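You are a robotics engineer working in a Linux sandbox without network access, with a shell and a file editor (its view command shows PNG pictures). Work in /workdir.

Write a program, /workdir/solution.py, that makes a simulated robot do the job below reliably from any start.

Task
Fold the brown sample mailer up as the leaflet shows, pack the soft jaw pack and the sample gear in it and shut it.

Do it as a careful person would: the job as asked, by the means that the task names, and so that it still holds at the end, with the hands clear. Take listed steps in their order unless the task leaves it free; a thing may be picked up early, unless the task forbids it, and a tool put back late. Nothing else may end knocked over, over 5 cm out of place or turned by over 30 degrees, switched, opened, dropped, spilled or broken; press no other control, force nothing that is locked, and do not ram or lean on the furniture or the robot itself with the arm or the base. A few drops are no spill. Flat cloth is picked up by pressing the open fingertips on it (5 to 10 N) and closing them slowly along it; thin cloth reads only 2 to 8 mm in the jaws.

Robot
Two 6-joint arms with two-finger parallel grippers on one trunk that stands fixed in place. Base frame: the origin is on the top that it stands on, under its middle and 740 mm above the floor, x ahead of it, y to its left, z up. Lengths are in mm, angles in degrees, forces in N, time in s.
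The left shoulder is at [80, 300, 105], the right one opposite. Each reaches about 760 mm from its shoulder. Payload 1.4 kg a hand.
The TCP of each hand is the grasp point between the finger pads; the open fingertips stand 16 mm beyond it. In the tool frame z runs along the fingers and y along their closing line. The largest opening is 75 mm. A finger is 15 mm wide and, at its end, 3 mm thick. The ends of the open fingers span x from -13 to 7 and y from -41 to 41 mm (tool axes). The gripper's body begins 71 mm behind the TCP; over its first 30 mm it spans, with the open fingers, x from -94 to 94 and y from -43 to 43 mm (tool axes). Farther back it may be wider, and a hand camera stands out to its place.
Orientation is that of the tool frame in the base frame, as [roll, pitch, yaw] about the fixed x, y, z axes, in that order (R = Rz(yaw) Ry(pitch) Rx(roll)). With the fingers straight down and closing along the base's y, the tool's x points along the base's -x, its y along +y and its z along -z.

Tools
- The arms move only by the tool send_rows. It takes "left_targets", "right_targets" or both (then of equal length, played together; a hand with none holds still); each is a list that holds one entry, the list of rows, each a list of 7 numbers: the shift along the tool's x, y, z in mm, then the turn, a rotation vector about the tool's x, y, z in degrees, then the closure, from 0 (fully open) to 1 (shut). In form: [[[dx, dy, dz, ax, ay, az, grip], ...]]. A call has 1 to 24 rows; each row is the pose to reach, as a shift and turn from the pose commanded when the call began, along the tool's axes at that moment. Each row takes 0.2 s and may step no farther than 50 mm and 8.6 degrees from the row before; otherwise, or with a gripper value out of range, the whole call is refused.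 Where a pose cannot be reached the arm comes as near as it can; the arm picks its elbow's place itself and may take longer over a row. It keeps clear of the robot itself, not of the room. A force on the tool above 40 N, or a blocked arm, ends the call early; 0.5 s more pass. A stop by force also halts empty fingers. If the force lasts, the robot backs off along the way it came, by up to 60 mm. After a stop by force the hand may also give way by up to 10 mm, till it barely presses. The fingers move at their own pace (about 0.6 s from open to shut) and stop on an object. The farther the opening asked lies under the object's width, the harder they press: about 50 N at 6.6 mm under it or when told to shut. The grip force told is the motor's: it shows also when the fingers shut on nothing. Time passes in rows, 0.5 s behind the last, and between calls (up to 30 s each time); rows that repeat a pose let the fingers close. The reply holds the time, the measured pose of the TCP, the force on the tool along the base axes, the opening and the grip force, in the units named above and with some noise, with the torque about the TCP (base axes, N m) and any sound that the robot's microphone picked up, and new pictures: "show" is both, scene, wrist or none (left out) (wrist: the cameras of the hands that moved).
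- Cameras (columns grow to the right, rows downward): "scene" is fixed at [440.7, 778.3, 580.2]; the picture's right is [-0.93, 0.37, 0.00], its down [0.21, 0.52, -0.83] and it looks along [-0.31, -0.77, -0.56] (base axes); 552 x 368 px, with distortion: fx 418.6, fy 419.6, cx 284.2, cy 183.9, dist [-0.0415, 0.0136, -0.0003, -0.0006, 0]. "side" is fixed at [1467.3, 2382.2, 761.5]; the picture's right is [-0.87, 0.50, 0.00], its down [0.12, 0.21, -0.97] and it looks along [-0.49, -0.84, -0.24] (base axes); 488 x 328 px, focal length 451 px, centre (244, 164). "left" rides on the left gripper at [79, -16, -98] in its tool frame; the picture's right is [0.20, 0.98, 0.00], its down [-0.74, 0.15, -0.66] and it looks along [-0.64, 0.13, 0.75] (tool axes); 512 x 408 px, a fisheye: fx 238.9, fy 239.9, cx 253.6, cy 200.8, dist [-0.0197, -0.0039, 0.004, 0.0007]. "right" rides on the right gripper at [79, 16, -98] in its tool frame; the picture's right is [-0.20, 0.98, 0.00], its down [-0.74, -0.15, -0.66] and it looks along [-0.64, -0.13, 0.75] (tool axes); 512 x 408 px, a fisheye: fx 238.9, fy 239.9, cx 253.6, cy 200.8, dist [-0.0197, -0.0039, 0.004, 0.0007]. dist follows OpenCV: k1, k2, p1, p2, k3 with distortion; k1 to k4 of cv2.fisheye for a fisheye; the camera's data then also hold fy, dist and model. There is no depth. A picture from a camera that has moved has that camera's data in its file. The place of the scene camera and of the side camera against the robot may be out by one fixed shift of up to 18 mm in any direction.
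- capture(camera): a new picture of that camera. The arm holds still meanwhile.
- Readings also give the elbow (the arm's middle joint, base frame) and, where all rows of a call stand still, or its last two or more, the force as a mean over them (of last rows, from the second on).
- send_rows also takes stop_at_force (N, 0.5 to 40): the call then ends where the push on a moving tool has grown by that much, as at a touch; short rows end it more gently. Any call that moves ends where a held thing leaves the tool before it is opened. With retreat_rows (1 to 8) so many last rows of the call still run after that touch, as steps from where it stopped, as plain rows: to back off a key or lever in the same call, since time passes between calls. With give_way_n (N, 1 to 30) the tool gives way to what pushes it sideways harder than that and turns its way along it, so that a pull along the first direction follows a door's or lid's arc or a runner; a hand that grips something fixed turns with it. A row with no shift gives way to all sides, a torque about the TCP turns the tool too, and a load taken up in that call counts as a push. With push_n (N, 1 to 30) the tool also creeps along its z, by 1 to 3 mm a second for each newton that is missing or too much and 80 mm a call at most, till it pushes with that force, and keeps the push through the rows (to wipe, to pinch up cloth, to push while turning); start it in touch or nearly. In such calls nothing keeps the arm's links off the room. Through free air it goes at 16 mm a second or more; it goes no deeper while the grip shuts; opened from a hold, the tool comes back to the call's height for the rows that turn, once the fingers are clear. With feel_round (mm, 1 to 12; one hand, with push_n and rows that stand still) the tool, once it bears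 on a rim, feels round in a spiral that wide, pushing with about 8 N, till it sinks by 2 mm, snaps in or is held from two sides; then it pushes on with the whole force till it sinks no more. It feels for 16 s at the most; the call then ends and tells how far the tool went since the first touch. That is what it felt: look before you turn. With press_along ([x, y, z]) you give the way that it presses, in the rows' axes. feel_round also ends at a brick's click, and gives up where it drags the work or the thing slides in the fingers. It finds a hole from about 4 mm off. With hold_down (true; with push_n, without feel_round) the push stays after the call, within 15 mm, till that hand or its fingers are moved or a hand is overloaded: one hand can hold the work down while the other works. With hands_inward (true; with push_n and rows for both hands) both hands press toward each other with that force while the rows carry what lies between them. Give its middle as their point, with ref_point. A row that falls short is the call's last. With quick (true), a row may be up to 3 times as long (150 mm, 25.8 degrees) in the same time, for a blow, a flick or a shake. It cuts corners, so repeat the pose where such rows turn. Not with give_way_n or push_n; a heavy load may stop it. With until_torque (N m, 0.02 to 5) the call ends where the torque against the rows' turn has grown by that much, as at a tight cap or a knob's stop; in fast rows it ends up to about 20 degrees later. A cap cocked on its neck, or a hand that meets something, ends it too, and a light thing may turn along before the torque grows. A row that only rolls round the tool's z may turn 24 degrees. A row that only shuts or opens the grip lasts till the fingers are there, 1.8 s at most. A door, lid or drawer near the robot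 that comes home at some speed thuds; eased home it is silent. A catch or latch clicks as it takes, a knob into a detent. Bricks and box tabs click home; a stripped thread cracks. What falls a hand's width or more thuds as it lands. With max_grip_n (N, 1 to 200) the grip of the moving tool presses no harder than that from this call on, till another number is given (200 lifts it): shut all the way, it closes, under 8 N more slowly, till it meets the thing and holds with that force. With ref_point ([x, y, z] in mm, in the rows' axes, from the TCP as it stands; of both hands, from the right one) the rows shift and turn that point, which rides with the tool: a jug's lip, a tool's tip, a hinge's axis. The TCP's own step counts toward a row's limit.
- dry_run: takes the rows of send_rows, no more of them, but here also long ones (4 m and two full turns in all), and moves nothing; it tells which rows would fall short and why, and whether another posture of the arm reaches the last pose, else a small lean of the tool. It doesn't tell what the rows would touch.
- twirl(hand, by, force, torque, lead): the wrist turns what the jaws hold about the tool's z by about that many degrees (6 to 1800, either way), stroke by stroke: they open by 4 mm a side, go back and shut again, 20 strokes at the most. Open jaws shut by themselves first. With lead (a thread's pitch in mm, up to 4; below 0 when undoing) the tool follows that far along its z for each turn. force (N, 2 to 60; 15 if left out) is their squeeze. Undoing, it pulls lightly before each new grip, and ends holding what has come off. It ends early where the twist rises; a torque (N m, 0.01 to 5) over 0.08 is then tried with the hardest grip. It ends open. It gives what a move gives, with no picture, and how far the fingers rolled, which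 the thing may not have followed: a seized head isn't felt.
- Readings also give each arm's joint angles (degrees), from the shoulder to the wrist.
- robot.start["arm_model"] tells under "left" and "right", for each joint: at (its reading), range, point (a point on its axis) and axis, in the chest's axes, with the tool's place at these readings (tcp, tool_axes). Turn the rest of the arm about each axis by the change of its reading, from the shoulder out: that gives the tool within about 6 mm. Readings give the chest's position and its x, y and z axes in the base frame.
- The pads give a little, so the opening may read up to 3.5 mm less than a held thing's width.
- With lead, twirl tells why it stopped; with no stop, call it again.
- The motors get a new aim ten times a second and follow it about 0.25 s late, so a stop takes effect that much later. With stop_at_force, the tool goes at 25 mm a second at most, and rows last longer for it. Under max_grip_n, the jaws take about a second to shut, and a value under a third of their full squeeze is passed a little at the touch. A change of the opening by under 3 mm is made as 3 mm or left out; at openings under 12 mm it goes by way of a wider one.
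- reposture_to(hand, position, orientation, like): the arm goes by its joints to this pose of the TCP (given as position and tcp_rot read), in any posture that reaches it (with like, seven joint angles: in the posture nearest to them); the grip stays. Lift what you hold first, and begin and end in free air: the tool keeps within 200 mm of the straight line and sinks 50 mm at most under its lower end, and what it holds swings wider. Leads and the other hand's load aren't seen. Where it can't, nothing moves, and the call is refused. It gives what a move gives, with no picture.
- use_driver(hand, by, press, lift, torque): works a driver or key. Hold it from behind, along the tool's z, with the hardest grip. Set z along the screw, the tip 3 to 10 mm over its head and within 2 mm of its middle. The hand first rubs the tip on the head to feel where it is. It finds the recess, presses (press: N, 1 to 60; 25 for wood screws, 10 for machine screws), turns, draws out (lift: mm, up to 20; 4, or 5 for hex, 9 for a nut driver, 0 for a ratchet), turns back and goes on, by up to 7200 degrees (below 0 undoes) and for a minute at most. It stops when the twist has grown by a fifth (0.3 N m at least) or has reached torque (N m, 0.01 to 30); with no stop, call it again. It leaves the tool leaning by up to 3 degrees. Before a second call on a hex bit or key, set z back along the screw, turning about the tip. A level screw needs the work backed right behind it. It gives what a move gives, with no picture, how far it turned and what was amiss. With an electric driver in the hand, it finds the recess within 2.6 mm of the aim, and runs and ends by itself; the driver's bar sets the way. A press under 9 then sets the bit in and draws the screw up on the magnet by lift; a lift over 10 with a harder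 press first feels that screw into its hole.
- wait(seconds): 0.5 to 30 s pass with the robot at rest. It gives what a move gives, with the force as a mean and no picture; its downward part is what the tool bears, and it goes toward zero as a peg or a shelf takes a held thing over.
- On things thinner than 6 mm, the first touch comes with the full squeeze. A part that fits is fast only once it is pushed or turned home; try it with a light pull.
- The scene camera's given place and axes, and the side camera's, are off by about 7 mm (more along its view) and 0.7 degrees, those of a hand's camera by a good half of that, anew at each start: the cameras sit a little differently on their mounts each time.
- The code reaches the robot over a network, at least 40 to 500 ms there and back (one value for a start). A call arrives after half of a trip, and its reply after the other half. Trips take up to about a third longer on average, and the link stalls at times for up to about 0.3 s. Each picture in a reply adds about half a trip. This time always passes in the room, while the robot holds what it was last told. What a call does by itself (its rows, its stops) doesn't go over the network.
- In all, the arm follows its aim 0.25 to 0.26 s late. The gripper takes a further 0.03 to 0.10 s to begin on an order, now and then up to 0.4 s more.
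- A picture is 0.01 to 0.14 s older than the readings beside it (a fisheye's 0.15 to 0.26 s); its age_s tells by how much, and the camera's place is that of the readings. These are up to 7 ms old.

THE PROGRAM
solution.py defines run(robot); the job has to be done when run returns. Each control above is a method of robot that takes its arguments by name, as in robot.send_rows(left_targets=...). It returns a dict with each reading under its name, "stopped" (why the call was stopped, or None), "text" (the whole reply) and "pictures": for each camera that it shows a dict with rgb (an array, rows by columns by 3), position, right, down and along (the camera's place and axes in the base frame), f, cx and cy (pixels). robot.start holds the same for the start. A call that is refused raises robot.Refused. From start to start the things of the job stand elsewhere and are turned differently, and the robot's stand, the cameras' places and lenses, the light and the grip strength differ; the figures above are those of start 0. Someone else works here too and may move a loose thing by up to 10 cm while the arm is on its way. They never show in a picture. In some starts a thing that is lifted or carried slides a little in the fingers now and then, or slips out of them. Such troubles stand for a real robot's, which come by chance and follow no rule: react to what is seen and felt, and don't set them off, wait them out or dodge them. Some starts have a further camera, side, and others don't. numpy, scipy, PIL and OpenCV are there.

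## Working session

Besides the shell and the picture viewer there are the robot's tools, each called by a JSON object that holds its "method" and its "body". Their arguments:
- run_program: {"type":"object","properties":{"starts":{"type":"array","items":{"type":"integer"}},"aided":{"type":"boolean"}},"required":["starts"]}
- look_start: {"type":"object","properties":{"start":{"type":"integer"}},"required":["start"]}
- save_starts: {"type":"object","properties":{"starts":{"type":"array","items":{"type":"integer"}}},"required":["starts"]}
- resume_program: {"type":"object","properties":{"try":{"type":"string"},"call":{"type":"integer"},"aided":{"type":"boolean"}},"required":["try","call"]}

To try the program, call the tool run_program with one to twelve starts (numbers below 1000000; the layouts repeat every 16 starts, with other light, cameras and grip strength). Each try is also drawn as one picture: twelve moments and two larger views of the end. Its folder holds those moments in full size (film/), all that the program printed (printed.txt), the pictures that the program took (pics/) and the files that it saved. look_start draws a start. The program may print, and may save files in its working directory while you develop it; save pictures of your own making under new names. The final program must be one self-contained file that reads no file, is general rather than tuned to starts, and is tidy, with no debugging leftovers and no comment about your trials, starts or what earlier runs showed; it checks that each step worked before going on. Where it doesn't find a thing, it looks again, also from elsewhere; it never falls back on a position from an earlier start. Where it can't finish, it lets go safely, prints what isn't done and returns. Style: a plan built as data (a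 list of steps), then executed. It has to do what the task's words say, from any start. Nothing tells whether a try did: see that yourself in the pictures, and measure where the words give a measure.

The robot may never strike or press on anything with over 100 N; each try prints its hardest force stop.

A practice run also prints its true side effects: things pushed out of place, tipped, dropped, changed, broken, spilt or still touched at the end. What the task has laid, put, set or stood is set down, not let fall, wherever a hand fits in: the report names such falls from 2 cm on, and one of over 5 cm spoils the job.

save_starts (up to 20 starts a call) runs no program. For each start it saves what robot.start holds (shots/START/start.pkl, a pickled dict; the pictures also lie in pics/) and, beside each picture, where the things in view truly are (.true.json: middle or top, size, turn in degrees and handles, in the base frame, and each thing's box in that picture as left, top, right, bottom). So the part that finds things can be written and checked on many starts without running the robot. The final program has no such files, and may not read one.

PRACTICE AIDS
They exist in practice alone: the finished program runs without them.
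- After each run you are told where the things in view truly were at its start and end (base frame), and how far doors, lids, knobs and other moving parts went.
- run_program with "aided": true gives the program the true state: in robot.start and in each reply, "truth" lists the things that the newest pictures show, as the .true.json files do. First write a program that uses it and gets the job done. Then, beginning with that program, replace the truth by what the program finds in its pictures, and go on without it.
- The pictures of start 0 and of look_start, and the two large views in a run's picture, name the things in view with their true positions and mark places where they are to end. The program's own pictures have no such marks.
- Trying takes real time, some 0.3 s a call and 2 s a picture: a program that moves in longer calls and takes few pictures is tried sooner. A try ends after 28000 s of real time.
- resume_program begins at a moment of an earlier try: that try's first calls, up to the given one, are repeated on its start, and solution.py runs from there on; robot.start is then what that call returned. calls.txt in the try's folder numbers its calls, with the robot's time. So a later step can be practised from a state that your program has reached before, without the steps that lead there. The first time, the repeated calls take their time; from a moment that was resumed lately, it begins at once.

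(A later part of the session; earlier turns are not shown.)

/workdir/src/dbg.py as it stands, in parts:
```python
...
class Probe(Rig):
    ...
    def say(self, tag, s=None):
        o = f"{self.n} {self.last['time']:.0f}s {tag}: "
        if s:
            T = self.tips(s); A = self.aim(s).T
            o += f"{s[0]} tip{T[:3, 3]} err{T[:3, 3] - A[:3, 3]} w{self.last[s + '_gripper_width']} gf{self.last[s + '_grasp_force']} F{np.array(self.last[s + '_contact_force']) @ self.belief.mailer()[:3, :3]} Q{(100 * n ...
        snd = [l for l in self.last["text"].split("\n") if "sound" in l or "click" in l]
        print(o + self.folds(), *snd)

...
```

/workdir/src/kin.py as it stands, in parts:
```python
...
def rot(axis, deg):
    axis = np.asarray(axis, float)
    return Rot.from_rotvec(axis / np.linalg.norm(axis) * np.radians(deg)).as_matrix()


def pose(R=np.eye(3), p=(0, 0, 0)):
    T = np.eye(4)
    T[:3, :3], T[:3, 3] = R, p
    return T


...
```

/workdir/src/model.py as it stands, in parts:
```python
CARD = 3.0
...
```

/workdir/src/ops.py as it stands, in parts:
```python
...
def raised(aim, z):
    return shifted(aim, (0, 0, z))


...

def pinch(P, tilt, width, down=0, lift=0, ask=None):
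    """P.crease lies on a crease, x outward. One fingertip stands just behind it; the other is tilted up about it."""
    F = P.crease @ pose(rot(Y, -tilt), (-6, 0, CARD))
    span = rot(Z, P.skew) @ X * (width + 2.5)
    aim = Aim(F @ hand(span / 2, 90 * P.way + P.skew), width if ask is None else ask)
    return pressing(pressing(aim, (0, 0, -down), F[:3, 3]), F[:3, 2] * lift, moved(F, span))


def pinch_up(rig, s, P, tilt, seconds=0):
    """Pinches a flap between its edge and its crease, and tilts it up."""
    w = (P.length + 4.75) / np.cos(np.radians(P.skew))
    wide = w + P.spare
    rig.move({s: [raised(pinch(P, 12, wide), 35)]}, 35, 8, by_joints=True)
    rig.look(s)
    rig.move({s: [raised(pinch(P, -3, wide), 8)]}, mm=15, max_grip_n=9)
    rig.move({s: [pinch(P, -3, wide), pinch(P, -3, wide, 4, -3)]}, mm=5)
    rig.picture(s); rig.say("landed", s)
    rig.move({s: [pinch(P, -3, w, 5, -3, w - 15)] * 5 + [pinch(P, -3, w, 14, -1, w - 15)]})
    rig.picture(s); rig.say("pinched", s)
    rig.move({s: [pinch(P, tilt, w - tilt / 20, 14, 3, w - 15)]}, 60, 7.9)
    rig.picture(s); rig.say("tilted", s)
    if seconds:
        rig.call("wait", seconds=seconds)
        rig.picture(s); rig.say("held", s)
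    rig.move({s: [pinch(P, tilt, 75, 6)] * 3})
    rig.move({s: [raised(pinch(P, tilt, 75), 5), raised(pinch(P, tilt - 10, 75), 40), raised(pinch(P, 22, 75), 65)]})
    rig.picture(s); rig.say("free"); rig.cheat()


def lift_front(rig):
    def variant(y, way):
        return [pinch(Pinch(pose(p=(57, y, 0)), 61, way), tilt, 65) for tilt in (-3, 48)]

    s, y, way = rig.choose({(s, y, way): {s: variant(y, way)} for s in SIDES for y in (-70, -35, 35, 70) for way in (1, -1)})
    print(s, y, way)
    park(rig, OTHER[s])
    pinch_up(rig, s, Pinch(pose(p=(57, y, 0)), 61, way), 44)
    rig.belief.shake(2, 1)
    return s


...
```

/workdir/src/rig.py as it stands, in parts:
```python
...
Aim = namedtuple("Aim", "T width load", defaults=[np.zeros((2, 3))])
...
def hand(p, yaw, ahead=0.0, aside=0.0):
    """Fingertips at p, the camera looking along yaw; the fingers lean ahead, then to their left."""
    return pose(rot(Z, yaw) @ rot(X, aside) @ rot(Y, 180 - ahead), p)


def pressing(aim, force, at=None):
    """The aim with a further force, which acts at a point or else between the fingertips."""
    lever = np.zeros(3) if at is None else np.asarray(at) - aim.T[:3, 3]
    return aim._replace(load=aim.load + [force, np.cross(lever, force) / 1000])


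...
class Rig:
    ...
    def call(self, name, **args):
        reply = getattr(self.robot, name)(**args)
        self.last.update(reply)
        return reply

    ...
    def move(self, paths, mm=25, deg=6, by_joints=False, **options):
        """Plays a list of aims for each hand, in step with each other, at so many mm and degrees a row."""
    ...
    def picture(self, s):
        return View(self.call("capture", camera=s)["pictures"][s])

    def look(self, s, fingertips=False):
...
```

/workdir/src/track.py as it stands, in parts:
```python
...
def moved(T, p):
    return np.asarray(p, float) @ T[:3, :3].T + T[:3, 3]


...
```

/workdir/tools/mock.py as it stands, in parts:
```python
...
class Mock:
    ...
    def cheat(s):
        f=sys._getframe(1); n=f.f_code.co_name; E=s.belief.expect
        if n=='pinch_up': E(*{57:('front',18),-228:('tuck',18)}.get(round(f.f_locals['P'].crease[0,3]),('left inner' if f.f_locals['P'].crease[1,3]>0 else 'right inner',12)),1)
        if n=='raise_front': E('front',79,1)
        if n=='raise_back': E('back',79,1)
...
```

```bash
cd /workdir; cat src/kin.py src/cam.py src/model.py src/belief.py src/track.py
```

```text
import numpy as np
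from scipy.spatial.transform import Rotation as Rot

SIDES = ("left", "right")
OTHER = {"left": "right", "right": "left"}
SIGN = {"left": 1.0, "right": -1.0}


def rot(axis, deg):
    axis = np.asarray(axis, float)
    return Rot.from_rotvec(axis / np.linalg.norm(axis) * np.radians(deg)).as_matrix()


def pose(R=np.eye(3), p=(0, 0, 0)):
    T = np.eye(4)
    T[:3, :3], T[:3, 3] = R, p
    return T


def rpy(R):
    return Rot.from_matrix(R[:3, :3]).as_euler("xyz", degrees=True)


def from_rpy(p, angles):
    return pose(Rot.from_euler("xyz", angles, degrees=True).as_matrix(), p)


X, Y, Z = np.eye(3)
LO = np.array([-148, -88, 2, -88, 2, -118.0])
HI = np.array([173, 118, 175, 88, 178, 118.0])


def fk(side, q, links=False):
    s = SIGN[side]
    T = pose(rot(Z, -s * q[0]), (60, 300 * s, 105)) @ pose(rot(Y, q[1]), (20, 0, 0))
    P = [T]
    T = T @ pose(rot(Y, q[2]), (0, 0, 264)); P.append(T)
    T = T @ pose(rot(Y, q[3]), (-60, 0, 245)); P.append(T)
    T = T @ pose(rot(X, -s * (q[4] - 90)), (0, 0, 74)); P.append(T)
    T = T @ pose(rot(Z, -s * q[5])); P.append(T)
    T = T @ pose(p=(44, 0, 166.3))
    return (T, P) if links else T


def ik(side, T):
    s = SIGN[side]
    W = T[:3, 3] - T[:3, :3] @ (44, 0, 166.3) - (60, 300 * s, 105)
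    yaw = np.degrees(np.arctan2(W[1], W[0]))
    R = rot(Z, -yaw) @ T[:3, :3]
    pitch = np.degrees(np.arctan2(R[0, 2], R[2, 2])) % 360
    swing = -np.degrees(np.arcsin(R[1, 2]))
    Q = (rot(Y, pitch) @ rot(X, swing)).T @ R
    roll = np.degrees(np.arctan2(Q[1, 0], Q[0, 0]))
    r = np.hypot(W[0], W[1]) - 20 - 74 * np.sin(np.radians(pitch))
    h = W[2] - 74 * np.cos(np.radians(pitch))
    a, b = 264.0, np.hypot(245, 60)
    c = (r * r + h * h - a * a - b * b) / (2 * a * b)
    if abs(c) > 1:
        return None
    bend = np.arccos(c)
    q2 = np.degrees(np.arctan2(r, h) - np.arctan2(b * np.sin(bend), a + b * np.cos(bend)))
    q3 = np.degrees(bend + np.arctan2(60, 245))
    return np.array([-s * yaw, q2, q3, pitch - q2 - q3, 90 - s * swing, -s * roll])


def jacobian(side, q, p=None):
    """Shift (mm) and turn (rad) of the point p (the TCP if None) per radian of each joint."""
    s = SIGN[side]
    T, P = fk(side, q, True)
    p = T[:3, 3] if p is None else p
    axes = [-s * Z, P[0][:3, 1], P[1][:3, 1], P[2][:3, 1], -s * P[3][:3, 0], -s * P[4][:3, 2]]
    points = [np.array([60, 300 * s, 0])] + [F[:3, 3] for F in P]
    return np.array([np.r_[np.cross(a, p - o), a] for a, o in zip(axes, points)]).T
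import cv2


class Cam:
    """A picture with its lens and its place (T: camera frame in the base frame)."""

    def __init__(self, pic):
        self.rgb = np.asarray(pic["rgb"])
        R = np.c_[pic["right"], pic["down"], pic["along"]]
        u, _, vt = np.linalg.svd(R)
        self.T = pose(u @ vt, pic["position"])
        self.f = np.array([pic["f"], pic.get("fy", pic["f"])], float)
        self.c = np.array([pic["cx"], pic["cy"]], float)
        self.k = np.zeros(5)
        k = np.asarray(pic.get("dist", []), float)
        self.k[:len(k)] = k
        self.fisheye = pic.get("model") == "fisheye"
        self.h, self.w = self.rgb.shape[:2]

    def pixel(self, P):
        """Pixels of points given in the camera's frame."""
        k = self.k
        if self.fisheye:
            r = np.maximum(np.hypot(P[..., 0], P[..., 1]), 1e-9)
            t = np.arctan2(r, P[..., 2])
            t2 = np.minimum(t * t, 2.5)
            xy = P[..., :2] * (t * (1 + t2 * (k[0] + t2 * (k[1] + t2 * (k[2] + t2 * k[3])))) / r)[..., None]
        else:
            z = np.maximum(P[..., 2], 1e-3)
            x, y = P[..., 0] / z, P[..., 1] / z
            r2 = np.minimum(x * x + y * y, 2.0)
            g = 1 + r2 * (k[0] + r2 * (k[1] + r2 * k[4]))
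            xy = np.stack([x * g + 2 * k[2] * x * y + k[3] * (r2 + 2 * x * x), y * g + k[2] * (r2 + 2 * y * y) + 2 * k[3] * x * y], -1)
        return xy * self.f + self.c

    def project(self, P, T=None):
        T = self.T if T is None else T
        return self.pixel((np.asarray(P, float) - T[:3, 3]) @ T[:3, :3])

    def ray(self, uv):
        """Unit rays in the camera's frame."""
        want = (np.asarray(uv, float) - self.c) / self.f
        xy = want.copy()
        for _ in range(8):
            if self.fisheye:
                t = np.maximum(np.linalg.norm(xy, axis=-1, keepdims=True), 1e-9)
                P = np.concatenate([xy * np.sin(t) / t, np.cos(t)], -1)
            else:
                P = np.concatenate([xy, np.ones_like(xy[..., :1])], -1)
            xy = xy + want - (self.pixel(P) - self.c) / self.f
        return P / np.linalg.norm(P, axis=-1, keepdims=True)

    def on_level(self, uv, z, T=None):
        T = self.T if T is None else T
        d = self.ray(uv) @ T[:3, :3].T
        return T[:3, 3] + d * ((z - T[2, 3]) / d[..., 2:])
CARD = 3.0


def build_panels():
    """name: (parent, a point of the crease, the way out from it, outline on the flat blank)."""
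    def whole(half):
        return half + [(x, -y) for x, y in reversed(half)]

    panels = {
        "base": (None, (0, 0), (1, 0), [(57, -98.3), (57, 98.3), (-57, 98.3), (-57, -98.3)]),
        "front": ("base", (57, 0), (1, 0), whole([(57, 95), (118, 95)])),
        "back": ("base", (-57, 0), (-1, 0), whole([(-57, 95), (-118.5, 95)])),
        "lid": ("back", (-118.5, 0), (-1, 0), whole([(-118.5, 87), (-228, 87)])),
        "tuck": ("lid", (-228, 0), (-1, 0), whole([(-228, 82.7), (-261.7, 82.5), (-271.5, 79.8), (-280.2, 70.9), (-283, 61)])),
    }
    ear = [(60.4, 95), (60.8, 145.8), (62, 147.7), (99.9, 147.7), (114.1, 122.7), (115.8, 95)]
    wing = [(-120.9, 87), (-123.6, 101), (-133.6, 115.1), (-150.9, 129.4), (-167.1, 139.2), (-203.1, 139.2), (-221.8, 87)]
    for side, s in SIGN.items():
        def put(name, parent, y, outline):
            panels[f"{side} {name}"] = (parent, (0, s * y), (0, s), [(a, s * b) for a, b in outline])

        put("outer", "base", 98.3, [(57.6, 98.3), (58, 159.5), (-58, 159.5), (-57.6, 98.3)])
        put("top", f"{side} outer", 159.5, [(54, 159.5), (54, 166.3), (-54, 166.3), (-54, 159.5)])
        put("inner", f"{side} top", 166.3, [(54, 166.3), (51.1, 225.7), (-51.1, 225.7), (-54, 166.3)])
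        put("front ear", "front", 95, ear)
        put("back ear", "back", 95, [(-a, b) for a, b in ear])
        put("wing", "lid", 87, wing)
    return {k: (p, np.array([*h, CARD / 2]), np.array([*u, 0.0]), np.array(o, float)) for k, (p, h, u, o) in panels.items()}


PANELS = build_panels()
NAMES = list(PANELS)


def folded(angles):
    """For each panel, what takes its points on the flat blank to their place in the mailer's frame."""
    out = {}
    for name, (parent, hinge, way, _) in PANELS.items():
        if parent is None:
            out[name] = np.eye(4)
        elif not angles.get(name):
            out[name] = out[parent]
        else:
            R = rot(np.cross(way, Z), angles[name])
            out[name] = out[parent] @ pose(R, hinge - R @ hinge)
    return out


def depth_inside(outline, xy):
    """How far points lie inside a convex outline (below 0 outside)."""
    d = np.roll(outline, -1, 0) - outline
    n = np.c_[-d[:, 1], d[:, 0]] / np.linalg.norm(d, axis=1)[:, None]
    n *= np.sign(((outline.mean(0) - outline) * n).sum(1))[:, None]
    return (xy @ n.T - (outline * n).sum(1)).min(-1)


def build_edges(step=3.0):
    """Points on the cut edges of the blank: panel number, place, outward normal."""
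    rows = []

    def add(i, a, b, inner):
        length = np.linalg.norm(b - a)
        n = np.array([b[1] - a[1], a[0] - b[0]]) / length
        n *= np.sign((a - inner) @ n)
        for t in np.arange(2.0, length - 1.5, step):
            rows.append((i, *(a + (b - a) * t / length), *n))

    for i, (name, (parent, _, _, outline)) in enumerate(PANELS.items()):
        for a, b in zip(outline, outline[1:]) if parent else ():
            add(i, a, b, outline.mean(0))
    for sx in (1, -1):
        for sy in (1, -1):
            slot = np.array([(18, 89.6), (18, 94.3), (42, 94.3), (42, 89.6), (18, 89.6)]) * (sx, sy)
            for a, b in zip(slot, slot[1:]):
                add(0, a, b, a + b - slot[:4].mean(0))
    rows = np.array(rows)
    index, xy, normal = rows[:, 0].astype(int), rows[:, 1:3], rows[:, 3:]
    joined = np.any([depth_inside(p[3], xy + 0.8 * normal) > 0 for p in PANELS.values()], 0) & (index > 0)
    notch = (xy[:, 0] > 110) & (abs(xy[:, 1]) < 12)
    tab = (abs(xy[:, 1]) > 225) & (abs(abs(xy[:, 0]) - 30) < 12)
    keep = ~(joined | notch | tab)
    return index[keep], xy[keep], normal[keep]


EDGE_PANEL, EDGE_XY, EDGE_NORMAL = build_edges()
FOLDS = NAMES[1:]
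TIP = pose(p=(1.5, 0, 16))
inv = np.linalg.inv


def slopes(f, x, h=0.01):
    y = f(x)
    return np.array([(f(x + h * e) - y) / h for e in np.eye(len(x))]).T


class Belief:
    """A Kalman filter over each arm's hidden errors, the mailer's place and the angles of its folds."""

    JOINTS = {"left": slice(0, 6), "right": slice(18, 24)}
    STAND = {"left": slice(6, 12), "right": slice(24, 30)}
    MOUNT = {"left": slice(12, 18), "right": slice(30, 36)}
    PLACE, ANGLES = slice(36, 39), slice(39, None)

    def __init__(self, mounts):
        arm = [1, 0.5, 0.7, 2.5, 1.5, 1.7, 3, 3, 2, 0.2, 0.4, 0.5, 4, 4, 6, 0.4, 0.4, 0.4]
        self.P = np.diag(np.r_[arm, arm, 10, 10, 3, np.full(len(FOLDS), 0.2)] ** 2)
        self.x = np.zeros(len(self.P))
        for s in SIDES:
            self.x[self.STAND[s]] = (0, 0, -1.5, 0, -0.7, 0)
        self.mounts = mounts

    def mailer(self, x=None):
        place = (self.x if x is None else x)[self.PLACE]
        return pose(rot(Z, place[2]), (place[0], place[1], 0))

    def angles(self):
        return dict(zip(FOLDS, self.x[self.ANGLES]))

    def tool(self, s, q, x=None):
        """Where the tool truly is when the joints read q."""
        x = self.x if x is None else x
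        return nudge(np.eye(4), x[self.STAND[s]]) @ fk(s, q + x[self.JOINTS[s]])

    def joints(self, s, T):
        """What the joints read when the tool truly is at T."""
        q = ik(s, inv(nudge(np.eye(4), self.x[self.STAND[s]])) @ T)
        return None if q is None else q - self.x[self.JOINTS[s]]

    def mount(self, s, x=None):
        return nudge(self.mounts[s], (self.x if x is None else x)[self.MOUNT[s]])

    def eye(self, s, q, x=None):
        """The hand's camera in the mailer's frame."""
        return inv(self.mailer(x)) @ self.tool(s, q, x) @ self.mount(s, x)

    def measure(self, f, value, doubt):
        H = slopes(f, self.x)
        K = self.P @ H.T @ inv(H @ self.P @ H.T + np.diag(np.full(len(H), doubt) ** 2))
        self.x = self.x + K @ (value - f(self.x))
        self.P = self.P - K @ H @ self.P

    def see_fingertips(self, s, view, pixels, width):
        tips = [(6, k * (width / 2 + 1.2), 15.5) for k in (1, -1)]
        self.measure(lambda x: view.project(tips, self.mount(s, x)).ravel(), pixels.ravel(), 0.4)

    def shake(self, mm, deg):
        """The mailer may have slid."""
        self.P[self.PLACE, self.PLACE] += np.diag([mm, mm, deg]) ** 2

    def expect(self, name, angle, doubt):
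        i = self.ANGLES.start + FOLDS.index(name)
        self.x[i], self.P[i], self.P[:, i] = angle, 0, 0
        self.P[i, i] = doubt ** 2

    def fit(self, s, q, view):
        """Fits a picture of the mailer; accept() takes the result in."""
        T, angles = self.eye(s, q), self.x[self.ANGLES]
        H = slopes(lambda x: np.r_[difference(T, self.eye(s, q, x)), x[self.ANGLES]], self.x)
        S = H @ self.P @ H.T + np.diag(np.r_[[0.6] * 3, [0.25] * 3, [0.3] * len(FOLDS)] ** 2)
        spread = 1.5 * np.sqrt(np.trace(S[:3, :3])) + 4 * np.sqrt(np.trace(S[3:6, 3:6]))
        reaches = [r for r in (20, 12) if r < 2.5 * spread] + [7, 4, 2.5]

        def state(d):
            return nudge(T, d), dict(zip(FOLDS, angles + d[6:]))

        fit = fit_card(view, state, S, reaches)
        K = self.P @ H.T @ inv(S)
        return dict(fit, state=state(fit["x"]), mean=self.x + K @ fit["x"], spread=self.P - K @ (S - fit["cov"]) @ K.T)

    def accept(self, fit):
        self.x, self.P = fit["mean"], fit["spread"]
from scipy.ndimage import map_coordinates
from scipy.optimize import least_squares


def moved(T, p):
    return np.asarray(p, float) @ T[:3, :3].T + T[:3, 3]


def nudge(T, x):
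    """T shifted by x[:3] (mm) and turned by x[3:] (degrees) in its own axes."""
    return T @ pose(Rot.from_rotvec(np.radians(x[3:6])).as_matrix(), x[:3])


def difference(A, B):
    """The nudge that takes A to B."""
    D = np.linalg.inv(A) @ B
    return np.r_[D[:3, 3], np.degrees(Rot.from_matrix(D[:3, :3]).as_rotvec())]


def sample(image, uv, outside=0.0):
    return map_coordinates(image, [uv[..., 1], uv[..., 0]], order=1, cval=outside)


class View(Cam):
    """A picture made ready for finding the card's edges in it."""

    def __init__(self, pic):
        super().__init__(pic)
        rgb = cv2.GaussianBlur(self.rgb.astype(np.float32), (0, 0), 0.6)
        value = rgb.max(2)
        rgb *= 210 / np.percentile(value, 90)
        self.brown = rgb[..., 0] - 0.5 * rgb[..., 1]
        dark = (rgb.max(2) < 88).astype(np.uint8)
        dark = cv2.morphologyEx(dark, cv2.MORPH_OPEN, np.ones((5, 5), np.uint8))
        self.blind = cv2.dilate(dark, np.ones((7, 7), np.uint8)).astype(np.float32)


def edge_points(frames, eye, pick=slice(None), faces=None):
    """The cut edges of the folded card on the faces that the eye sees: places, outward normals, faces."""
    F = np.array([frames[n] for n in NAMES])[EDGE_PANEL[pick]]
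    if faces is None:
        faces = np.where(((eye - F[:, :3, 3]) * F[:, :3, 2]).sum(1) > CARD / 2, CARD, 0.0)
    P = np.einsum("nij,nj->ni", F[:, :3, :3], np.c_[EDGE_XY[pick], faces]) + F[:, :3, 3]
    return P, np.einsum("nij,nj->ni", F[:, :3, :2], EDGE_NORMAL[pick]), faces


def hits(frames, eye, P):
    """Where the rays from the eye through P meet each panel, as a share of the way to P, and how deep in it."""
    share, depth = [], []
    for name in NAMES:
        back = np.linalg.inv(frames[name])
        e, p = moved(back, eye), moved(back, P)
        t = (e[2] - CARD / 2) / np.where(abs(e[2] - p[:, 2]) < 1e-6, 1e-6, e[2] - p[:, 2])
        share.append(t)
        depth.append(np.where(t > 0, depth_inside(PANELS[name][3], e[:2] + t[:, None] * (p[:, :2] - e[:2])), -99))
    return np.array(share), np.array(depth)


def match_edges(view, T, angles, reach):
    """Seeks each visible edge across its course; T is the camera in the mailer's frame."""
    frames, eye = folded(angles), T[:3, 3]
    P, N, faces = edge_points(frames, eye)
    normals = np.array([frames[n][:3, 2] for n in NAMES])[EDGE_PANEL]
    uv = view.project(P, T)
    along = view.project(P + np.cross(N, normals), T) - uv
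    n = np.c_[along[:, 1], -along[:, 0]] / np.maximum(np.linalg.norm(along, axis=1), 1e-6)[:, None]
    out = ((view.project(P + N, T) - uv) * n).sum(1)
    n *= np.sign(out)[:, None]
    share, depth = hits(frames, eye, P)
    other = np.arange(len(NAMES))[:, None] != EDGE_PANEL
    far = np.linalg.norm(P - eye, axis=1)
    hidden = (other & (depth > -1) & ((1 - share) * far > 5)).any(0)
    backed = (other & (depth > 1) & (share > 0.99)).any(0)
    seen = ~hidden & (abs(out) > 0.12) & (sample(view.blind, uv, 1.0) < 0.01)
    steps = np.arange(-reach - 2, reach + 2.01, 0.5)
    line = uv[:, None] + n[:, None] * steps[:, None]
    profile = sample(view.brown, line)
    slope = profile[:, :-4] - profile[:, 4:]
    slope = np.where(backed[:, None], 2.5 * abs(slope), slope)
    slope[sample(view.blind, line, 1.0)[:, 2:-2] > 0.01] = 0
    j = (np.minimum(slope, 30 + 0.3 * slope) * (1 - 0.3 * (steps[2:-2] / reach) ** 2))[:, 1:-1].argmax(1) + 1
    a, b, c = (slope[np.arange(len(j)), j + k] for k in (-1, 0, 1))
    offset = steps[2:-2][j] + 0.5 * np.clip(0.5 * (a - c) / np.minimum(a - 2 * b + c, -1e-6), -1, 1)
    found = seen & (b > 18) & (a > 0) & (c > 0)
    return dict(seen=seen, found=found, at=uv + n * offset[:, None], normal=n, offset=offset, faces=faces, backed=backed)


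def fit_card(view, state, cov, reaches):
    """Fits what state(x) gives, the camera in the mailer's frame and the folds, to the picture's edges."""
    x, prior = np.zeros(len(cov)), np.linalg.inv(cov)
    for reach in reaches:
        m = match_edges(view, *state(x), reach)
        ok = m["found"]

        def miss(x):
            T, angles = state(x)
            P = edge_points(folded(angles), None, ok, m["faces"][ok])[0]
            return ((view.project(P, T) - m["at"][ok]) * m["normal"][ok]).sum(1)

        soft, r = reach / 5, miss(x)
        J = np.array([(miss(x + 0.01 * e) - r) / 0.01 for e in np.eye(len(x))]).T
        for _ in range(5):
            w = 1 / (1 + (r / soft) ** 2) / (3 * soft) ** 2
            H = J.T @ (J * w[:, None]) + prior
            x = x - np.linalg.solve(H, J.T @ (w * r) + prior @ x)
            r = miss(x)
    m = match_edges(view, *state(x), 2.5)
    good = m["found"] & (abs(m["offset"]) < 1.2)
    return dict(x=x, cov=np.linalg.inv(H), good=good, seen=m["seen"], score=good.sum() / max(m["seen"].sum(), 1), match=m)


def find_fingertips(view, mount, width):
    """Pixels of the two open fingertips; mount is the camera in the tool's frame."""
    grey = view.rgb.astype(np.float32).max(2)
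    found = []
    for s in (1, -1):
        tip, root = view.project([(6, s * (width / 2 + 1.2), 15.5), (6, s * (width / 2 + 3), 0)], mount)
        way = (tip - root) / np.linalg.norm(tip - root)
        grid = np.stack(np.meshgrid(np.arange(-32, 32, 0.25), np.arange(-45, 28, 0.25)), -1)
        uv = tip + grid[..., :1] * (way[1], -way[0]) + grid[..., 1:] * way
        patch = sample(grey, uv)
        level = (np.percentile(patch[:40], 12) + np.median(patch[-120:])) / 2
        count, labels, stats, _ = cv2.connectedComponentsWithStats((patch < level).astype(np.uint8))
        if count < 2:
            return None
        finger = labels == 1 + stats[1:, cv2.CC_STAT_AREA].argmax()
        last = np.nonzero(finger.any(1))[0].max()
        if not finger[0].any() or not 40 < last < len(patch) - 8:
            return None
        middle = int(round(np.nonzero(finger[last - 10:last + 1])[1].mean()))
        found.append(uv[last, middle])
    return np.array(found)
```

```bash
cd /workdir; cat tools/plan.py tools/mock.py tools/show.py tools/mk.sh; cat /tmp/s4.py
```

```text
"""offline planning helpers"""
exec(open('/workdir/tools/common.py').read()); exec(open('/workdir/tools/geom.py').read())
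exec(open('/workdir/src/rig.py').read()); exec(open('/workdir/src/prim.py').read())
import itertools
def body(s,a,M,margin=3):
    T=M@a.T@inv(TIP); q=ik(s,T)
    if q is None or (q<LO+margin).any() or (q>HI-margin).any(): return None
    return parts(s,T,1-a.width/75)
def place(x,y,yaw): return pose(rot(Z,yaw),(x,y,0))
def card_gap(P,M,angles,skip=()):
    """least distance of body points to the card: (fingers, rest), each (mm, part, panel)"""
    A,n=cloud(P); keep=A[:,2]<300; A,n=A[keep],n[keep]; F=folded(angles); fing=(n=='fp')|(n=='fm'); best=[(99,'',''),(99,'','')]
    for name in NAMES:
        p=moved(inv(M@F[name]),A); dz=abs(p[:,2]-1.5)-1.5; near=dz<60
        if not near.any(): continue
        d=np.full(len(A),99.); d[near]=np.hypot(np.maximum(dz[near],0),np.maximum(-depth_inside(PANELS[name][3],p[near,:2]),0))
        for k,m in enumerate((fing,~fing)):
            if k==0 and name in skip: continue
            if m.any() and d[m].min()<best[k][0]: best[k]=(round(float(d[m].min()),1),str(n[m][d[m].argmin()]),name)
    return best
def own_base(P):
    A,n=cloud({k:v for k,v in P.items() if k not in('upper','fore')}); d=np.minimum(*[np.hypot(np.maximum(np.hypot(A[:,0]-60,A[:,1]-g*300)-45,0),np.maximum(A[:,2]-140,0)) for g in(1,-1)]); return d.min()
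def self_gap(P):
    return gap({k:P[k] for k in('fp','fm','plate','cam')},{k:P[k] for k in('upper','fore')})[0]
def qof(s,a,M):
    return ik(s,M@a.T@inv(TIP))
def margin(s,a,M):
    q=qof(s,a,M)
    if q is None: return -99
    m=np.minimum(q-LO,HI-q); m[4]-=15; m[2]-=20
    return m.min()
_G=box((-284,-118),(-140,140),(0,0),8); _GRID={n:_G[depth_inside(PANELS[n][3],_G[:,:2])>-3] for n in NAMES}
def card_pole(M,angles):
    F=folded(angles); A=np.vstack([moved(M@F[n],_GRID[n]) for n in ('lid','tuck','left wing','right wing')])
    return (np.hypot(A[:,0],A[:,1])-np.where(A[:,2]<80,46,20)).min()
def report(aims,angles,M,skip=()):
    o=[];B={}
    for s,a in aims.items():
        q=qof(s,a,M)
        if q is None: o.append(f'{s[0]}: unreachable'); continue
        P=B[s]=parts(s,M@a.T@inv(TIP),1-a.width/75); c=card_gap(P,M,angles,skip)
        o.append(f"{s[0]} q{q.round().astype(int)} m{margin(s,a,M):.0f} fl{floor(P)[0]:.0f} po{pole(P)[0]:.0f} ob{own_base(P):.0f} sg{self_gap(P):.0f} F{c[0][0]}:{c[0][2]} B{c[1][0]}:{c[1][1]}/{c[1][2]}")
    if len(B)==2: g=gap(B['left'],B['right']); o.append(f'hh{g[0]:.0f} {g[1]}/{g[2]}')
    return ' | '.join(o)
def score(aims,angles,M,skip=(),fing=False):
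    """least of all margins (mm or deg)"""
    m=min(margin(s,a,M) for s,a in aims.items())
    if m<3: return m-50
    B={s:parts(s,M@a.T@inv(TIP),1-a.width/75) for s,a in aims.items()}
    for P in B.values():
        c=card_gap(P,M,angles,skip); m=min(m,floor(P)[0],pole(P)[0],own_base(P),self_gap(P),c[1][0],c[0][0]*3 if fing else 99)
    if len(B)==2: m=min(m,gap(B['left'],B['right'])[0]-8)
    return m
OTHER={'left':'right','right':'left'}
def best_variant(variants,M,floor_=0):
    best=(-99,None)
    for tag,keys in variants:
        if any(margin(s,a,M)<max(3,best[0]) for aims,_ in keys for s,a in aims.items()): continue
        sc=99
        for aims,ang in keys:
            sc=min(sc,score(aims,ang,M))
            if sc<=max(best[0],floor_): break
        else: best=(round(sc),tag)
    return best
exec(open('/workdir/src/touch.py').read()); exec(open('/workdir/src/ops.py').read())
LAY=[(209,88,16),(240,112,-36),(237,88,29),(214,-4,-5),(217,94,18),(210,63,21),(249,28,-16),(292,-7,-9),(221,63,-34),(239,95,21),(252,108,31),(197,-1,25),(242,49,-27),(286,4,-6),(248,22,-18),(251,106,36)]
"""Kinematic mock: follows the rows exactly, reports joint limits and clearances. usage: mock.py start"""
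exec(open('/workdir/tools/common.py').read()); exec(open('/workdir/tools/geom.py').read())
def own_base(P):
    A,n=cloud({k:v for k,v in P.items() if k not in('upper','fore')}); d=np.minimum(*[np.hypot(np.maximum(np.hypot(A[:,0]-60,A[:,1]-g*300)-45,0),np.maximum(A[:,2]-140,0)) for g in(1,-1)]); return d.min()
class Mock:
    class Refused(Exception): pass
    def __init__(s,n):
        s.start=pickle.load(open(f'/workdir/shots/{n}/start.pkl','rb'))
        s.start['truth']=json.load(open(f'/workdir/shots/{n}/pics/000_scene.true.json'))['things']
        s.T={h:from_rpy(s.start[h+'_position'],s.start[h+'_tcp_rot']) for h in SIDES}; s.g={h:0 for h in SIDES}; s.t=0; s.n=0
    def rep(s):
        s.n+=1
        d=dict(s.start); d['time']=round(s.t,1)
        for h in SIDES:
            d[h+'_position']=list(s.T[h][:3,3]); d[h+'_tcp_rot']=list(rpy(s.T[h])); d[h+'_gripper_width']=75*(1-s.g[h]); d[h+'_joint angles']=list(np.insert(ik(h,s.T[h]),2,0))
        return d
    def reposture_to(s,hand,position,orientation,**k):
        s.T[hand]=from_rpy(position,orientation); return s.rep()
    def send_rows(s,left_targets=None,right_targets=None,**k):
        R={h:r[0] for h,r in (('left',left_targets),('right',right_targets)) if r}
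        T0=dict(s.T); W={}
        def w(k,v,lim):
            if v[0]<lim and (k not in W or v[0]<W[k][0]): W[k]=(round(float(v[0])),*map(str,v[1:]))
        for i in range(len(next(iter(R.values())))):
            for h in R:
                r=R[h][i]; T=T0[h]@pose(Rot.from_rotvec(np.radians(r[3:6])).as_matrix(),r[:3]); s.g[h]=r[6]
                q=ik(h,T); assert q is not None,(h,T)
                m=np.minimum(q-LO,HI-q); w(h+' joint',(m.min(),m.argmin()+1),3); s.T[h]=T
            P={h:parts(h,s.T[h],s.g[h]) for h in SIDES}
            w('hands',gap(P['left'],P['right']),15)
            for h in R: w(h+' own base',(own_base(P[h]),''),25); w(h+' pole',pole(P[h]),15); w(h+' floor',floor(P[h]),12)
            s.t+=.2
        s.t+=.5
        if W:
            import traceback; st=[f for f in traceback.extract_stack() if f.filename=='<string>' and f.name not in('call','send','move','run')]
            L=open('/workdir/solution.py').read().split('\n'); W={k:v for k,v in W.items() if not('floor' in k and st and 'pinch(P, tilt' in L[st[-1].lineno-1])}
            if W: sys.stderr.write(f'call {s.n+1} {[f.name for f in st]} {L[st[-1].lineno-1].strip()[:60] if st else ""}: {W}\n')
        return s.rep()
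    def capture(s,camera): return s.rep()
    def wait(s,seconds): return s.rep()
    def dry_run(s,**k): return s.rep()
if __name__=='__main__':
    os.chdir('/tmp'); G={'__name__':'sol'}; exec(open('/workdir/solution.py').read(),G)
    if len(sys.argv)<3: G['print']=lambda *a,**k:None
    def cheat(s):
        f=sys._getframe(1); n=f.f_code.co_name; E=s.belief.expect
        if n=='pinch_up': E(*{57:('front',18),-228:('tuck',18)}.get(round(f.f_locals['P'].crease[0,3]),('left inner' if f.f_locals['P'].crease[1,3]>0 else 'right inner',12)),1)
        if n=='raise_front': E('front',79,1)
        if n=='raise_back': E('back',79,1)
    if "Probe" in G: G["Probe"].cheat=cheat; G["Probe"].relook=lambda s,*a:[s.call("capture",camera="left") for _ in "ab"]
    if "Rig" in G:
        G["Rig"].look=lambda s,*a,**k:s.call("capture",camera="left") and dict(score=1,x=np.zeros(22)); G['Rig'].picture=lambda s,*a,**k:s.call('capture',camera='left') and None
    m=Mock(int(sys.argv[1]))
    if 'Probe' in G:
        old=G['Probe'].resume
        def resume(robot,*a):
            r=old(robot,*a); m.T=dict(r.sent); m.g={h:1-r.width[h]/75 for h in SIDES}; m.n=r.n; return r
        G['Probe'].resume=resume
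    G['run'](m); print('mock done',m.n,'calls',round(m.t),'s')
"""show.py RUN[_start] cols scale [crop=l,t,r,b] [ov] n n n : pictures of these calls from log.pkl -> pics/m.png"""
exec(open('/workdir/tools/common.py').read())
r=sys.argv[1]; run=glob.glob(f'/workdir/runs/{int(r.split("_")[0]):03d}_start'+(r.split('_')[1] if '_' in r else '*'))[0]
L={l['n']:l for l in load(run)}; cols,sc=int(sys.argv[2]),float(sys.argv[3]); A=sys.argv[4:]; crop=None; ov='ov' in A
for a in A:
    if a.startswith('crop='): crop=list(map(int,a[5:].split(',')))
ims=[]
for n in [int(a) for a in A if a.isdigit()]:
    for k,p in L[n]['d']['pictures'].items():
        im=cv2.resize(np.asarray(p['rgb'])[...,::-1],None,fx=sc,fy=sc,interpolation=cv2.INTER_CUBIC if sc>1 else cv2.INTER_AREA)
        if ov and k in SIDES:
            l=L.get(n+1,L[n]); B=Belief(l['mounts']); B.x=l['x']; v=View(p); T=B.eye(k,ik(k,reading(L[n]['d'] if k+'_position' in L[n]['d'] else L[n-1]['d'],k)))
            m=match_edges(v,T,B.angles(),2.5); uv=v.project(edge_points(folded(B.angles()),T[:3,3])[0],T)
            for q,s,g in zip(uv,m['seen'],m['found']&(abs(m['offset'])<1.2)):
                if s: cv2.circle(im,tuple(int(round((u+.5)*sc-.5)) for u in q),1,(0,255,0) if g else (0,0,255),-1)
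        c=crop or ([30,0,480,408] if k in SIDES else [0,0,552,368])
        im=im[int(c[1]*sc):int(c[3]*sc),int(c[0]*sc):int(c[2]*sc)].copy()
        cv2.putText(im,f'{n} {k}',(3,14),0,.5,(0,255,255),1); ims.append(im)
h=max(i.shape[0] for i in ims);w=max(i.shape[1] for i in ims)
W=np.zeros((h*((len(ims)+cols-1)//cols),w*cols,3),np.uint8)
for k,i in enumerate(ims): W[h*(k//cols):h*(k//cols)+i.shape[0],w*(k%cols):w*(k%cols)+i.shape[1]]=i
cv2.imwrite('/workdir/pics/m.png',W)
#!/bin/bash
# usage: mk.sh a b c -> solution.py from src/a.py src/b.py ...
cd /workdir; : > solution.py
for f in "$@"; do cat src/$f.py >> solution.py; printf '\n\n' >> solution.py; done
python3 -m py_compile solution.py
exec(open('/workdir/tools/plan.py').read()); exec(open('/workdir/src/touch.py').read())
W={'front':79,'back':79}
EARS={f'{s} {e} ear':88 for s in SIDES for e in('front','back')}
def side(g,o,t): s='left' if g>0 else 'right'; return {f'{s} outer':o,f'{s} top':t,f'{s} inner':t}
BOX={**EARS,'front':87,'back':87,**side(1,90,90),**side(-1,90,90)}
def fear(ah,a0,a1):
    n='left front ear'
    return [(touch({**W,n:f},n,(75,137),(-90,ah,np.interp(f,[0,150],[a0,a1])),rests={n:0}),{**W,n:f}) for f in (0,45,90,120,152)]
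def bear(ah,a0,a1):
    n='left back ear'
    return [(touch({**W,n:f},n,(-np.interp(f,[0,90],[92,78]),140),(-90,ah,np.interp(f,[0,150],[a0,a1])),rests={n:0}),{**W,n:f}) for f in (0,30,60,90,120,152)]
def spinch(way,x,tmax,lean=0):
    F=pose(rot(Z,90),(x,166.3,0))
    return [(pinch(F,t,64,-6,way=way),{**W,**EARS,'left inner':max(t+4,0)}) for t in (-3,tmax)]
def sroll(yaw,ah,x):
    out=[]; k=1 if yaw==180 else -1
    for o,t,tilt,w in ((0,8,40,0),(30,14,40,0),(60,27,35,30),(85,45,24,55),(90,60,11,45),(90,75,0,30),(90,90,0,10)):
        A={**W,**EARS,**side(1,o,t)}
        out.append((touch(A,'left inner',(x,208),(yaw,ah,k*tilt),w,lead=k,rests={n:0 for n in side(1,0,0)}),A))
    return out
def wroll(beta,psi):
    out=[]; n='left wing'
    for f,w in ((0,0),(45,0),(80,44),(115,41),(152,24)):
        A={**BOX,n:f}; out.append((touch(A,n,(-180,127),(-90+psi,beta,0),w,lead=1,rests={n:0}),A))
    return out
def troll(yaw,e0,e1):
    out=[]
    for l,t in ((0,0),(25,12),(50,25),(55,50),(55,80),(55,108),(70,105)):
        A={**BOX,'left wing':90,'right wing':90,'lid':l,'tuck':t}; e=np.interp(l+t,[0,160],[e0,e1])
        turn=(180,e,0) if yaw==180 else (yaw,0,e*yaw/90)
        out.append((touch(A,'tuck',(-np.interp(l+t,[0,100],[272,262]),0),turn,rests={'lid':0,'tuck':0}),A))
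    return out
OPS={'fear':{p:fear(*p) for p in itertools.product((20,35),(-15,0),(0,18))},
 'bear':{p:bear(*p) for p in itertools.product((10,25,40),(-35,-45),(-30,-40))},
 'spinch':{p:spinch(*p) for p in itertools.product((1,-1),(0,12),(35,))},
 'sroll':{p:sroll(*p) for p in [(180,a,x) for a in (10,20,30) for x in (10,25)]+[(0,a,x) for a in (-10,-20) for x in (10,25)]},
 'wroll':{p:wroll(*p) for p in itertools.product((65,75,85),(-15,0,15))},
 'troll':{p:troll(*p) for p in itertools.product((180,90,-90),(20,35,50),(20,40))}}
if __name__=='__main__':
  for x,y,yaw in [(200,0,180),(250,0,180),(290,0,180),(250,60,180),(250,-60,180),(200,0,0),(260,0,0)]:
    M=place(x,y,yaw); print((x,y,yaw))
    for n,V in OPS.items():
        print('   ',n,[best_variant([(p,[({s:a},A) for a,A in K]) for p,K in V.items()],M,-20) for s in SIDES])
```

View /workdir/start0/pics/000_scene.png

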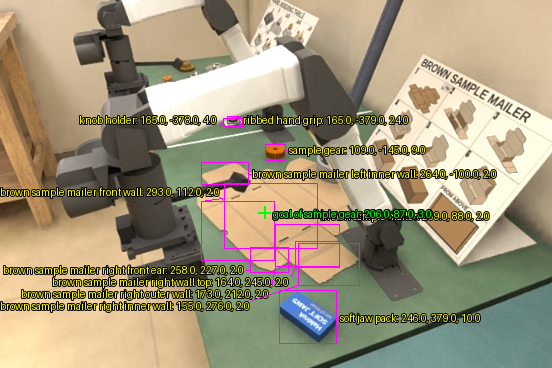

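```bash
cd /workdir; python3 - <<'E'
s=open('src/ops.py').read()
old=s[s.index("    rig.move({s: [pinch(P, -3, wide), pinch(P, -3, wide, 4, -3)]}"):s.index("    if seconds:")]
new='''    rig.move({s: [pinch(P, -3, wide), pinch(P, -3, wide, 13, -3)]}, mm=5)
    rig.say("landed", s)
    rig.move({s: [pinch(P, -3, w, 13, -3, w - 15)] * 5 + [pinch(P, -3, w, 14, -1, w - 15)]})
    rig.picture(s); rig.say("pinched", s)
    rig.move({s: [pinch(P, tilt / 2, w - tilt / 40, 13, 2, w - 15), pinch(P, tilt, w - tilt / 20, 10, 3, w - 15)]}, 60, 6)
    rig.picture(s); rig.say("tilted", s)
'''
s=s.replace(old,new)
open('src/ops.py','w').write(s)
E
tools/mk.sh kin cam model track belief rig touch dbg ops e10 && python3 tools/mock.py 4
```

```text
mock done 84 calls 47 scall 69 ['raise_back'] rig.move({"right": [rod(-296, 8, 36), rod(-288, 3, 36), rod(: {'right floor': (6, 'plate')}
call 73 ['raise_back'] rig.move({"right": [rod(-190, 70, 14), rod(-150, 58, 13), ro: {'right floor': (10, 'plate')}
```

{"method": "resume_program", "body": {"try": "021_start4", "call": 47, "aided": true}}

```text
start 4: the program ran to its end; ended at 119 s after 15 calls; force stops 0; side effects: none; picture: runs/025_start4/film.png
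truly, at the start (base frame, mm): brown sample mailer middle [217.0, 94.0, 2.0], turned 108.0 degrees; soft jaw pack middle [228.0, 372.0, 10.0], turned 27.0 degrees; brown sample mailer inside top [213.0, 93.0, 3.0], turned 108.0 degrees; sample gear middle [283.0, -300.0, 9.0], turned 20.0 degrees; thumb nut middle [315.0, -388.0, 7.0], turned 90.0 degrees; brown sample mailer right front ear middle [260.0, 235.0, 2.0], turned to -0.0 degrees (shut 90.0, open 0.0); thumb nut middle [250.0, -388.0, 7.0], turned 90.0 degrees; brown sample mailer front wall middle [299.0, 122.0, 2.0], turned to 0.0 degrees (shut 90.0, open 0.0); saddle clamp middle [255.0, -468.0, 8.0], turned 97.0 degrees; brown sample mailer right outer wall middle [176.0, 216.0, 2.0], turned to 0.0 degrees (shut 90.0, open 0.0); brown sample mailer right wall top middle [166.0, 248.0, 2.0], turned to -0.0 degrees (shut 90.0, open 0.0); ribbed hand grip middle [165.0, -379.0, 24.0], turned 90.0 degrees; brown sample mailer left inner wall middle [279.0, -92.0, 2.0], turned to 0.0 degrees (shut 90.0, open 0.0); brown sample mailer right inner wall middle [155.0, 280.0, 2.0], turned to 0.0 degrees (shut 90.0, open 0.0); knob holder middle [165.0, -378.0, 4.0], turned 90.0 degrees; brown sample mailer left wall top middle [269.0, -60.0, 2.0], turned to 0.0 degrees (shut 90.0, open 0.0)
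truly, at the end (base frame, mm): brown sample mailer middle [255.0, 111.0, 2.0], turned -179.0 degrees; soft jaw pack middle [228.0, 372.0, 10.0], turned 27.0 degrees; brown sample mailer inside top [255.0, 107.0, 3.0], turned -179.0 degrees; sample gear middle [283.0, -300.0, 9.0], turned 20.0 degrees; brown sample mailer tuck flap middle [258.0, -143.0, 4.0], turned to 4.7 degrees (shut 90.0, open 0.0); brown sample mailer lid middle [257.0, -61.0, 2.0], turned to -0.0 degrees (shut 90.0, open 0.0); brown sample mailer right lid wing middle [147.0, -63.0, 2.0], turned to 0.5 degrees (shut 90.0, open 0.0); thumb nut middle [315.0, -388.0, 7.0], turned 90.0 degrees; thumb nut middle [250.0, -388.0, 7.0], turned 90.0 degrees; ribbed hand grip middle [165.0, -379.0, 24.0], turned 90.0 degrees; brown sample mailer back wall middle [256.0, 24.0, 2.0], turned to -0.0 degrees (shut 90.0, open 0.0); brown sample mailer left lid wing middle [366.0, -60.0, 2.0], turned to 0.2 degrees (shut 90.0, open 0.0); knob holder middle [165.0, -378.0, 4.0], turned 90.0 degrees; brown sample mailer right back ear middle [136.0, 24.0, 2.0], turned to 0.5 degrees (shut 90.0, open 0.0); saddle clamp middle [255.0, -468.0, 8.0], turned 97.0 degrees; half shell middle [165.0, -468.0, 8.0], turned 84.0 degrees
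truly, parts that move: brown sample mailer right front ear turns from 90 (shut) to 0 (open) degrees: -0 at the start, -0.1 to -0 on the way, -0.1 at the end; brown sample mailer front wall turns from 90 (shut) to 0 (open) degrees: 0 at the start, 0 to 78.5 on the way, 78.5 at the end; brown sample mailer right outer wall turns from 90 (shut) to 0 (open) degrees: 0 at the start, 0 to 0.1 on the way, 0.1 at the end; brown sample mailer right wall top turns from 90 (shut) to 0 (open) degrees: -0 at the start, -0 to -0 on the way, -0 at the end; brown sample mailer left inner wall turns from 90 (shut) to 0 (open) degrees: 0 at the start, 0 to 0 on the way, 0 at the end; brown sample mailer right inner wall turns from 90 (shut) to 0 (open) degrees: 0 at the start, 0 to 0 on the way, -0 at the end; brown sample mailer left wall top turns from 90 (shut) to 0 (open) degrees: 0 at the start, 0 to 0 on the way, 0 at the end; brown sample mailer back wall turns from 90 (shut) to 0 (open) degrees: 0 at the start, 0 to 0 on the way, -0 at the end
53 107s landed: l tip[-257.2   46.3    2.1] err[-0.2  1.3  0.9] w67.0 gf0.1 F[ 2.9  0.7 16.6] Q[ 5 54 -3] M[255.0, 109.0, 2.0] -269.0 t0 
55 109s pinched: l tip[-256.8   45.4    2.1] err[-3.2  0.4  0.8] w56.9 gf10.1 F[ 1.1  1.1 13.3] Q[ -4 -40  10] M[254.0, 107.0, 2.0] -269.0 t0 
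57 112s tilted: l tip[-241.    44.7   20.4] err[ 2.9 -0.3 -3.8] w44.9 gf0.0 F[-2.9  0.1  6.6] Q[-1  0 -4] M[255.0, 110.0, 2.0] -269.0 t0 tuck=5
60 117s free: M[255.0, 111.0, 2.0] -269.0 t0 tuck=5
62 117s expected [258.4 108.9  91.1] seen [256.7 109.7  91.1] score 0.94: M[255.0, 111.0, 2.0] -269.0 t0 tuck=5
```

```bash
cd /workdir; python3 - <<'E'
s=open('src/ops.py').read()
a=s.index("def pinch(P"); b=s.index("def lift_front")
new='''def pinch(P, tilt, width, down=0, lift=0, ask=None, inward=0):
    """P.crease lies on a crease, x outward. One fingertip stands just behind it; the other is tilted up about it."""
    F = P.crease @ pose(rot(Y, -tilt), (-6, 0, CARD))
    span = rot(Z, P.skew) @ X * (width + 2.5)
    aim = Aim(F @ hand(span / 2, 90 * P.way + P.skew), width if ask is None else ask)
    return pressing(pressing(aim, (0, 0, -down), F[:3, 3]), F[:3, 2] * lift - F[:3, 0] * inward, moved(F, span))


def pinch_up(rig, s, P, tilt, seconds=0, grip=6, press=16, inward=2):
    """Pinches a flap between its edge and its crease, and tilts it up."""
    w = (P.length + 4.75) / np.cos(np.radians(P.skew))
    wide = w + P.spare
    rig.move({s: [raised(pinch(P, 12, wide), 35)]}, 35, 8, by_joints=True)
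    rig.look(s)
    rig.move({s: [raised(pinch(P, -3, wide), 8)]}, mm=15, max_grip_n=grip)
    rig.move({s: [pinch(P, -3, wide), pinch(P, -3, wide, press, -3)]}, mm=5)
    rig.say("landed", s)
    rig.move({s: [pinch(P, -3, w, press, -3, w - 15)] * 5 + [pinch(P, -3, w, press, -1, w - 15, inward)]})
    rig.picture(s); rig.say("pinched", s)
    for t in (12, 24, 34, tilt):
        rig.move({s: [pinch(P, t, w - t / 20, press, 1 + t / 22, w - 15, inward)]}, 60, 6)
        rig.picture(s); rig.say("tilted", s)
    if seconds:
        rig.call("wait", seconds=seconds)
        rig.picture(s); rig.say("held", s)
    rig.move({s: [pinch(P, tilt, 75, 6)] * 3})
    rig.move({s: [raised(pinch(P, tilt, 75), 5), raised(pinch(P, tilt - 10, 75), 40), raised(pinch(P, 22, 75), 65)]})
    rig.picture(s); rig.say("free"); rig.cheat()


'''
open('src/ops.py','w').write(s[:a]+new+s[b:])
E
tools/mk.sh kin cam model track belief rig touch dbg ops e10 && python3 tools/mock.py 4; python3 tools/show.py 25 2 1.2 55 57
```

```text
mock done 90 calls 49 scall 53 ['pinch_up'] rig.move({s: [pinch(P, -3, wide), pinch(P, -3, wide, press, : {'left floor': (8, 'plate')}
call 60 ['pinch_up'] rig.move({s: [pinch(P, t, w - t / 20, press, 1 + t / 22, w -: {'left floor': (6, 'plate')}
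call 62 ['pinch_up'] rig.move({s: [pinch(P, t, w - t / 20, press, 1 + t / 22, w -: {'left floor': (-16, 'plate')}
call 75 ['raise_back'] rig.move({"right": [rod(-296, 8, 36), rod(-288, 3, 36), rod(: {'right floor': (6, 'plate')}
call 79 ['raise_back'] rig.move({"right": [rod(-190, 70, 14), rod(-150, 58, 13), ro: {'right floor': (10, 'plate')}
```

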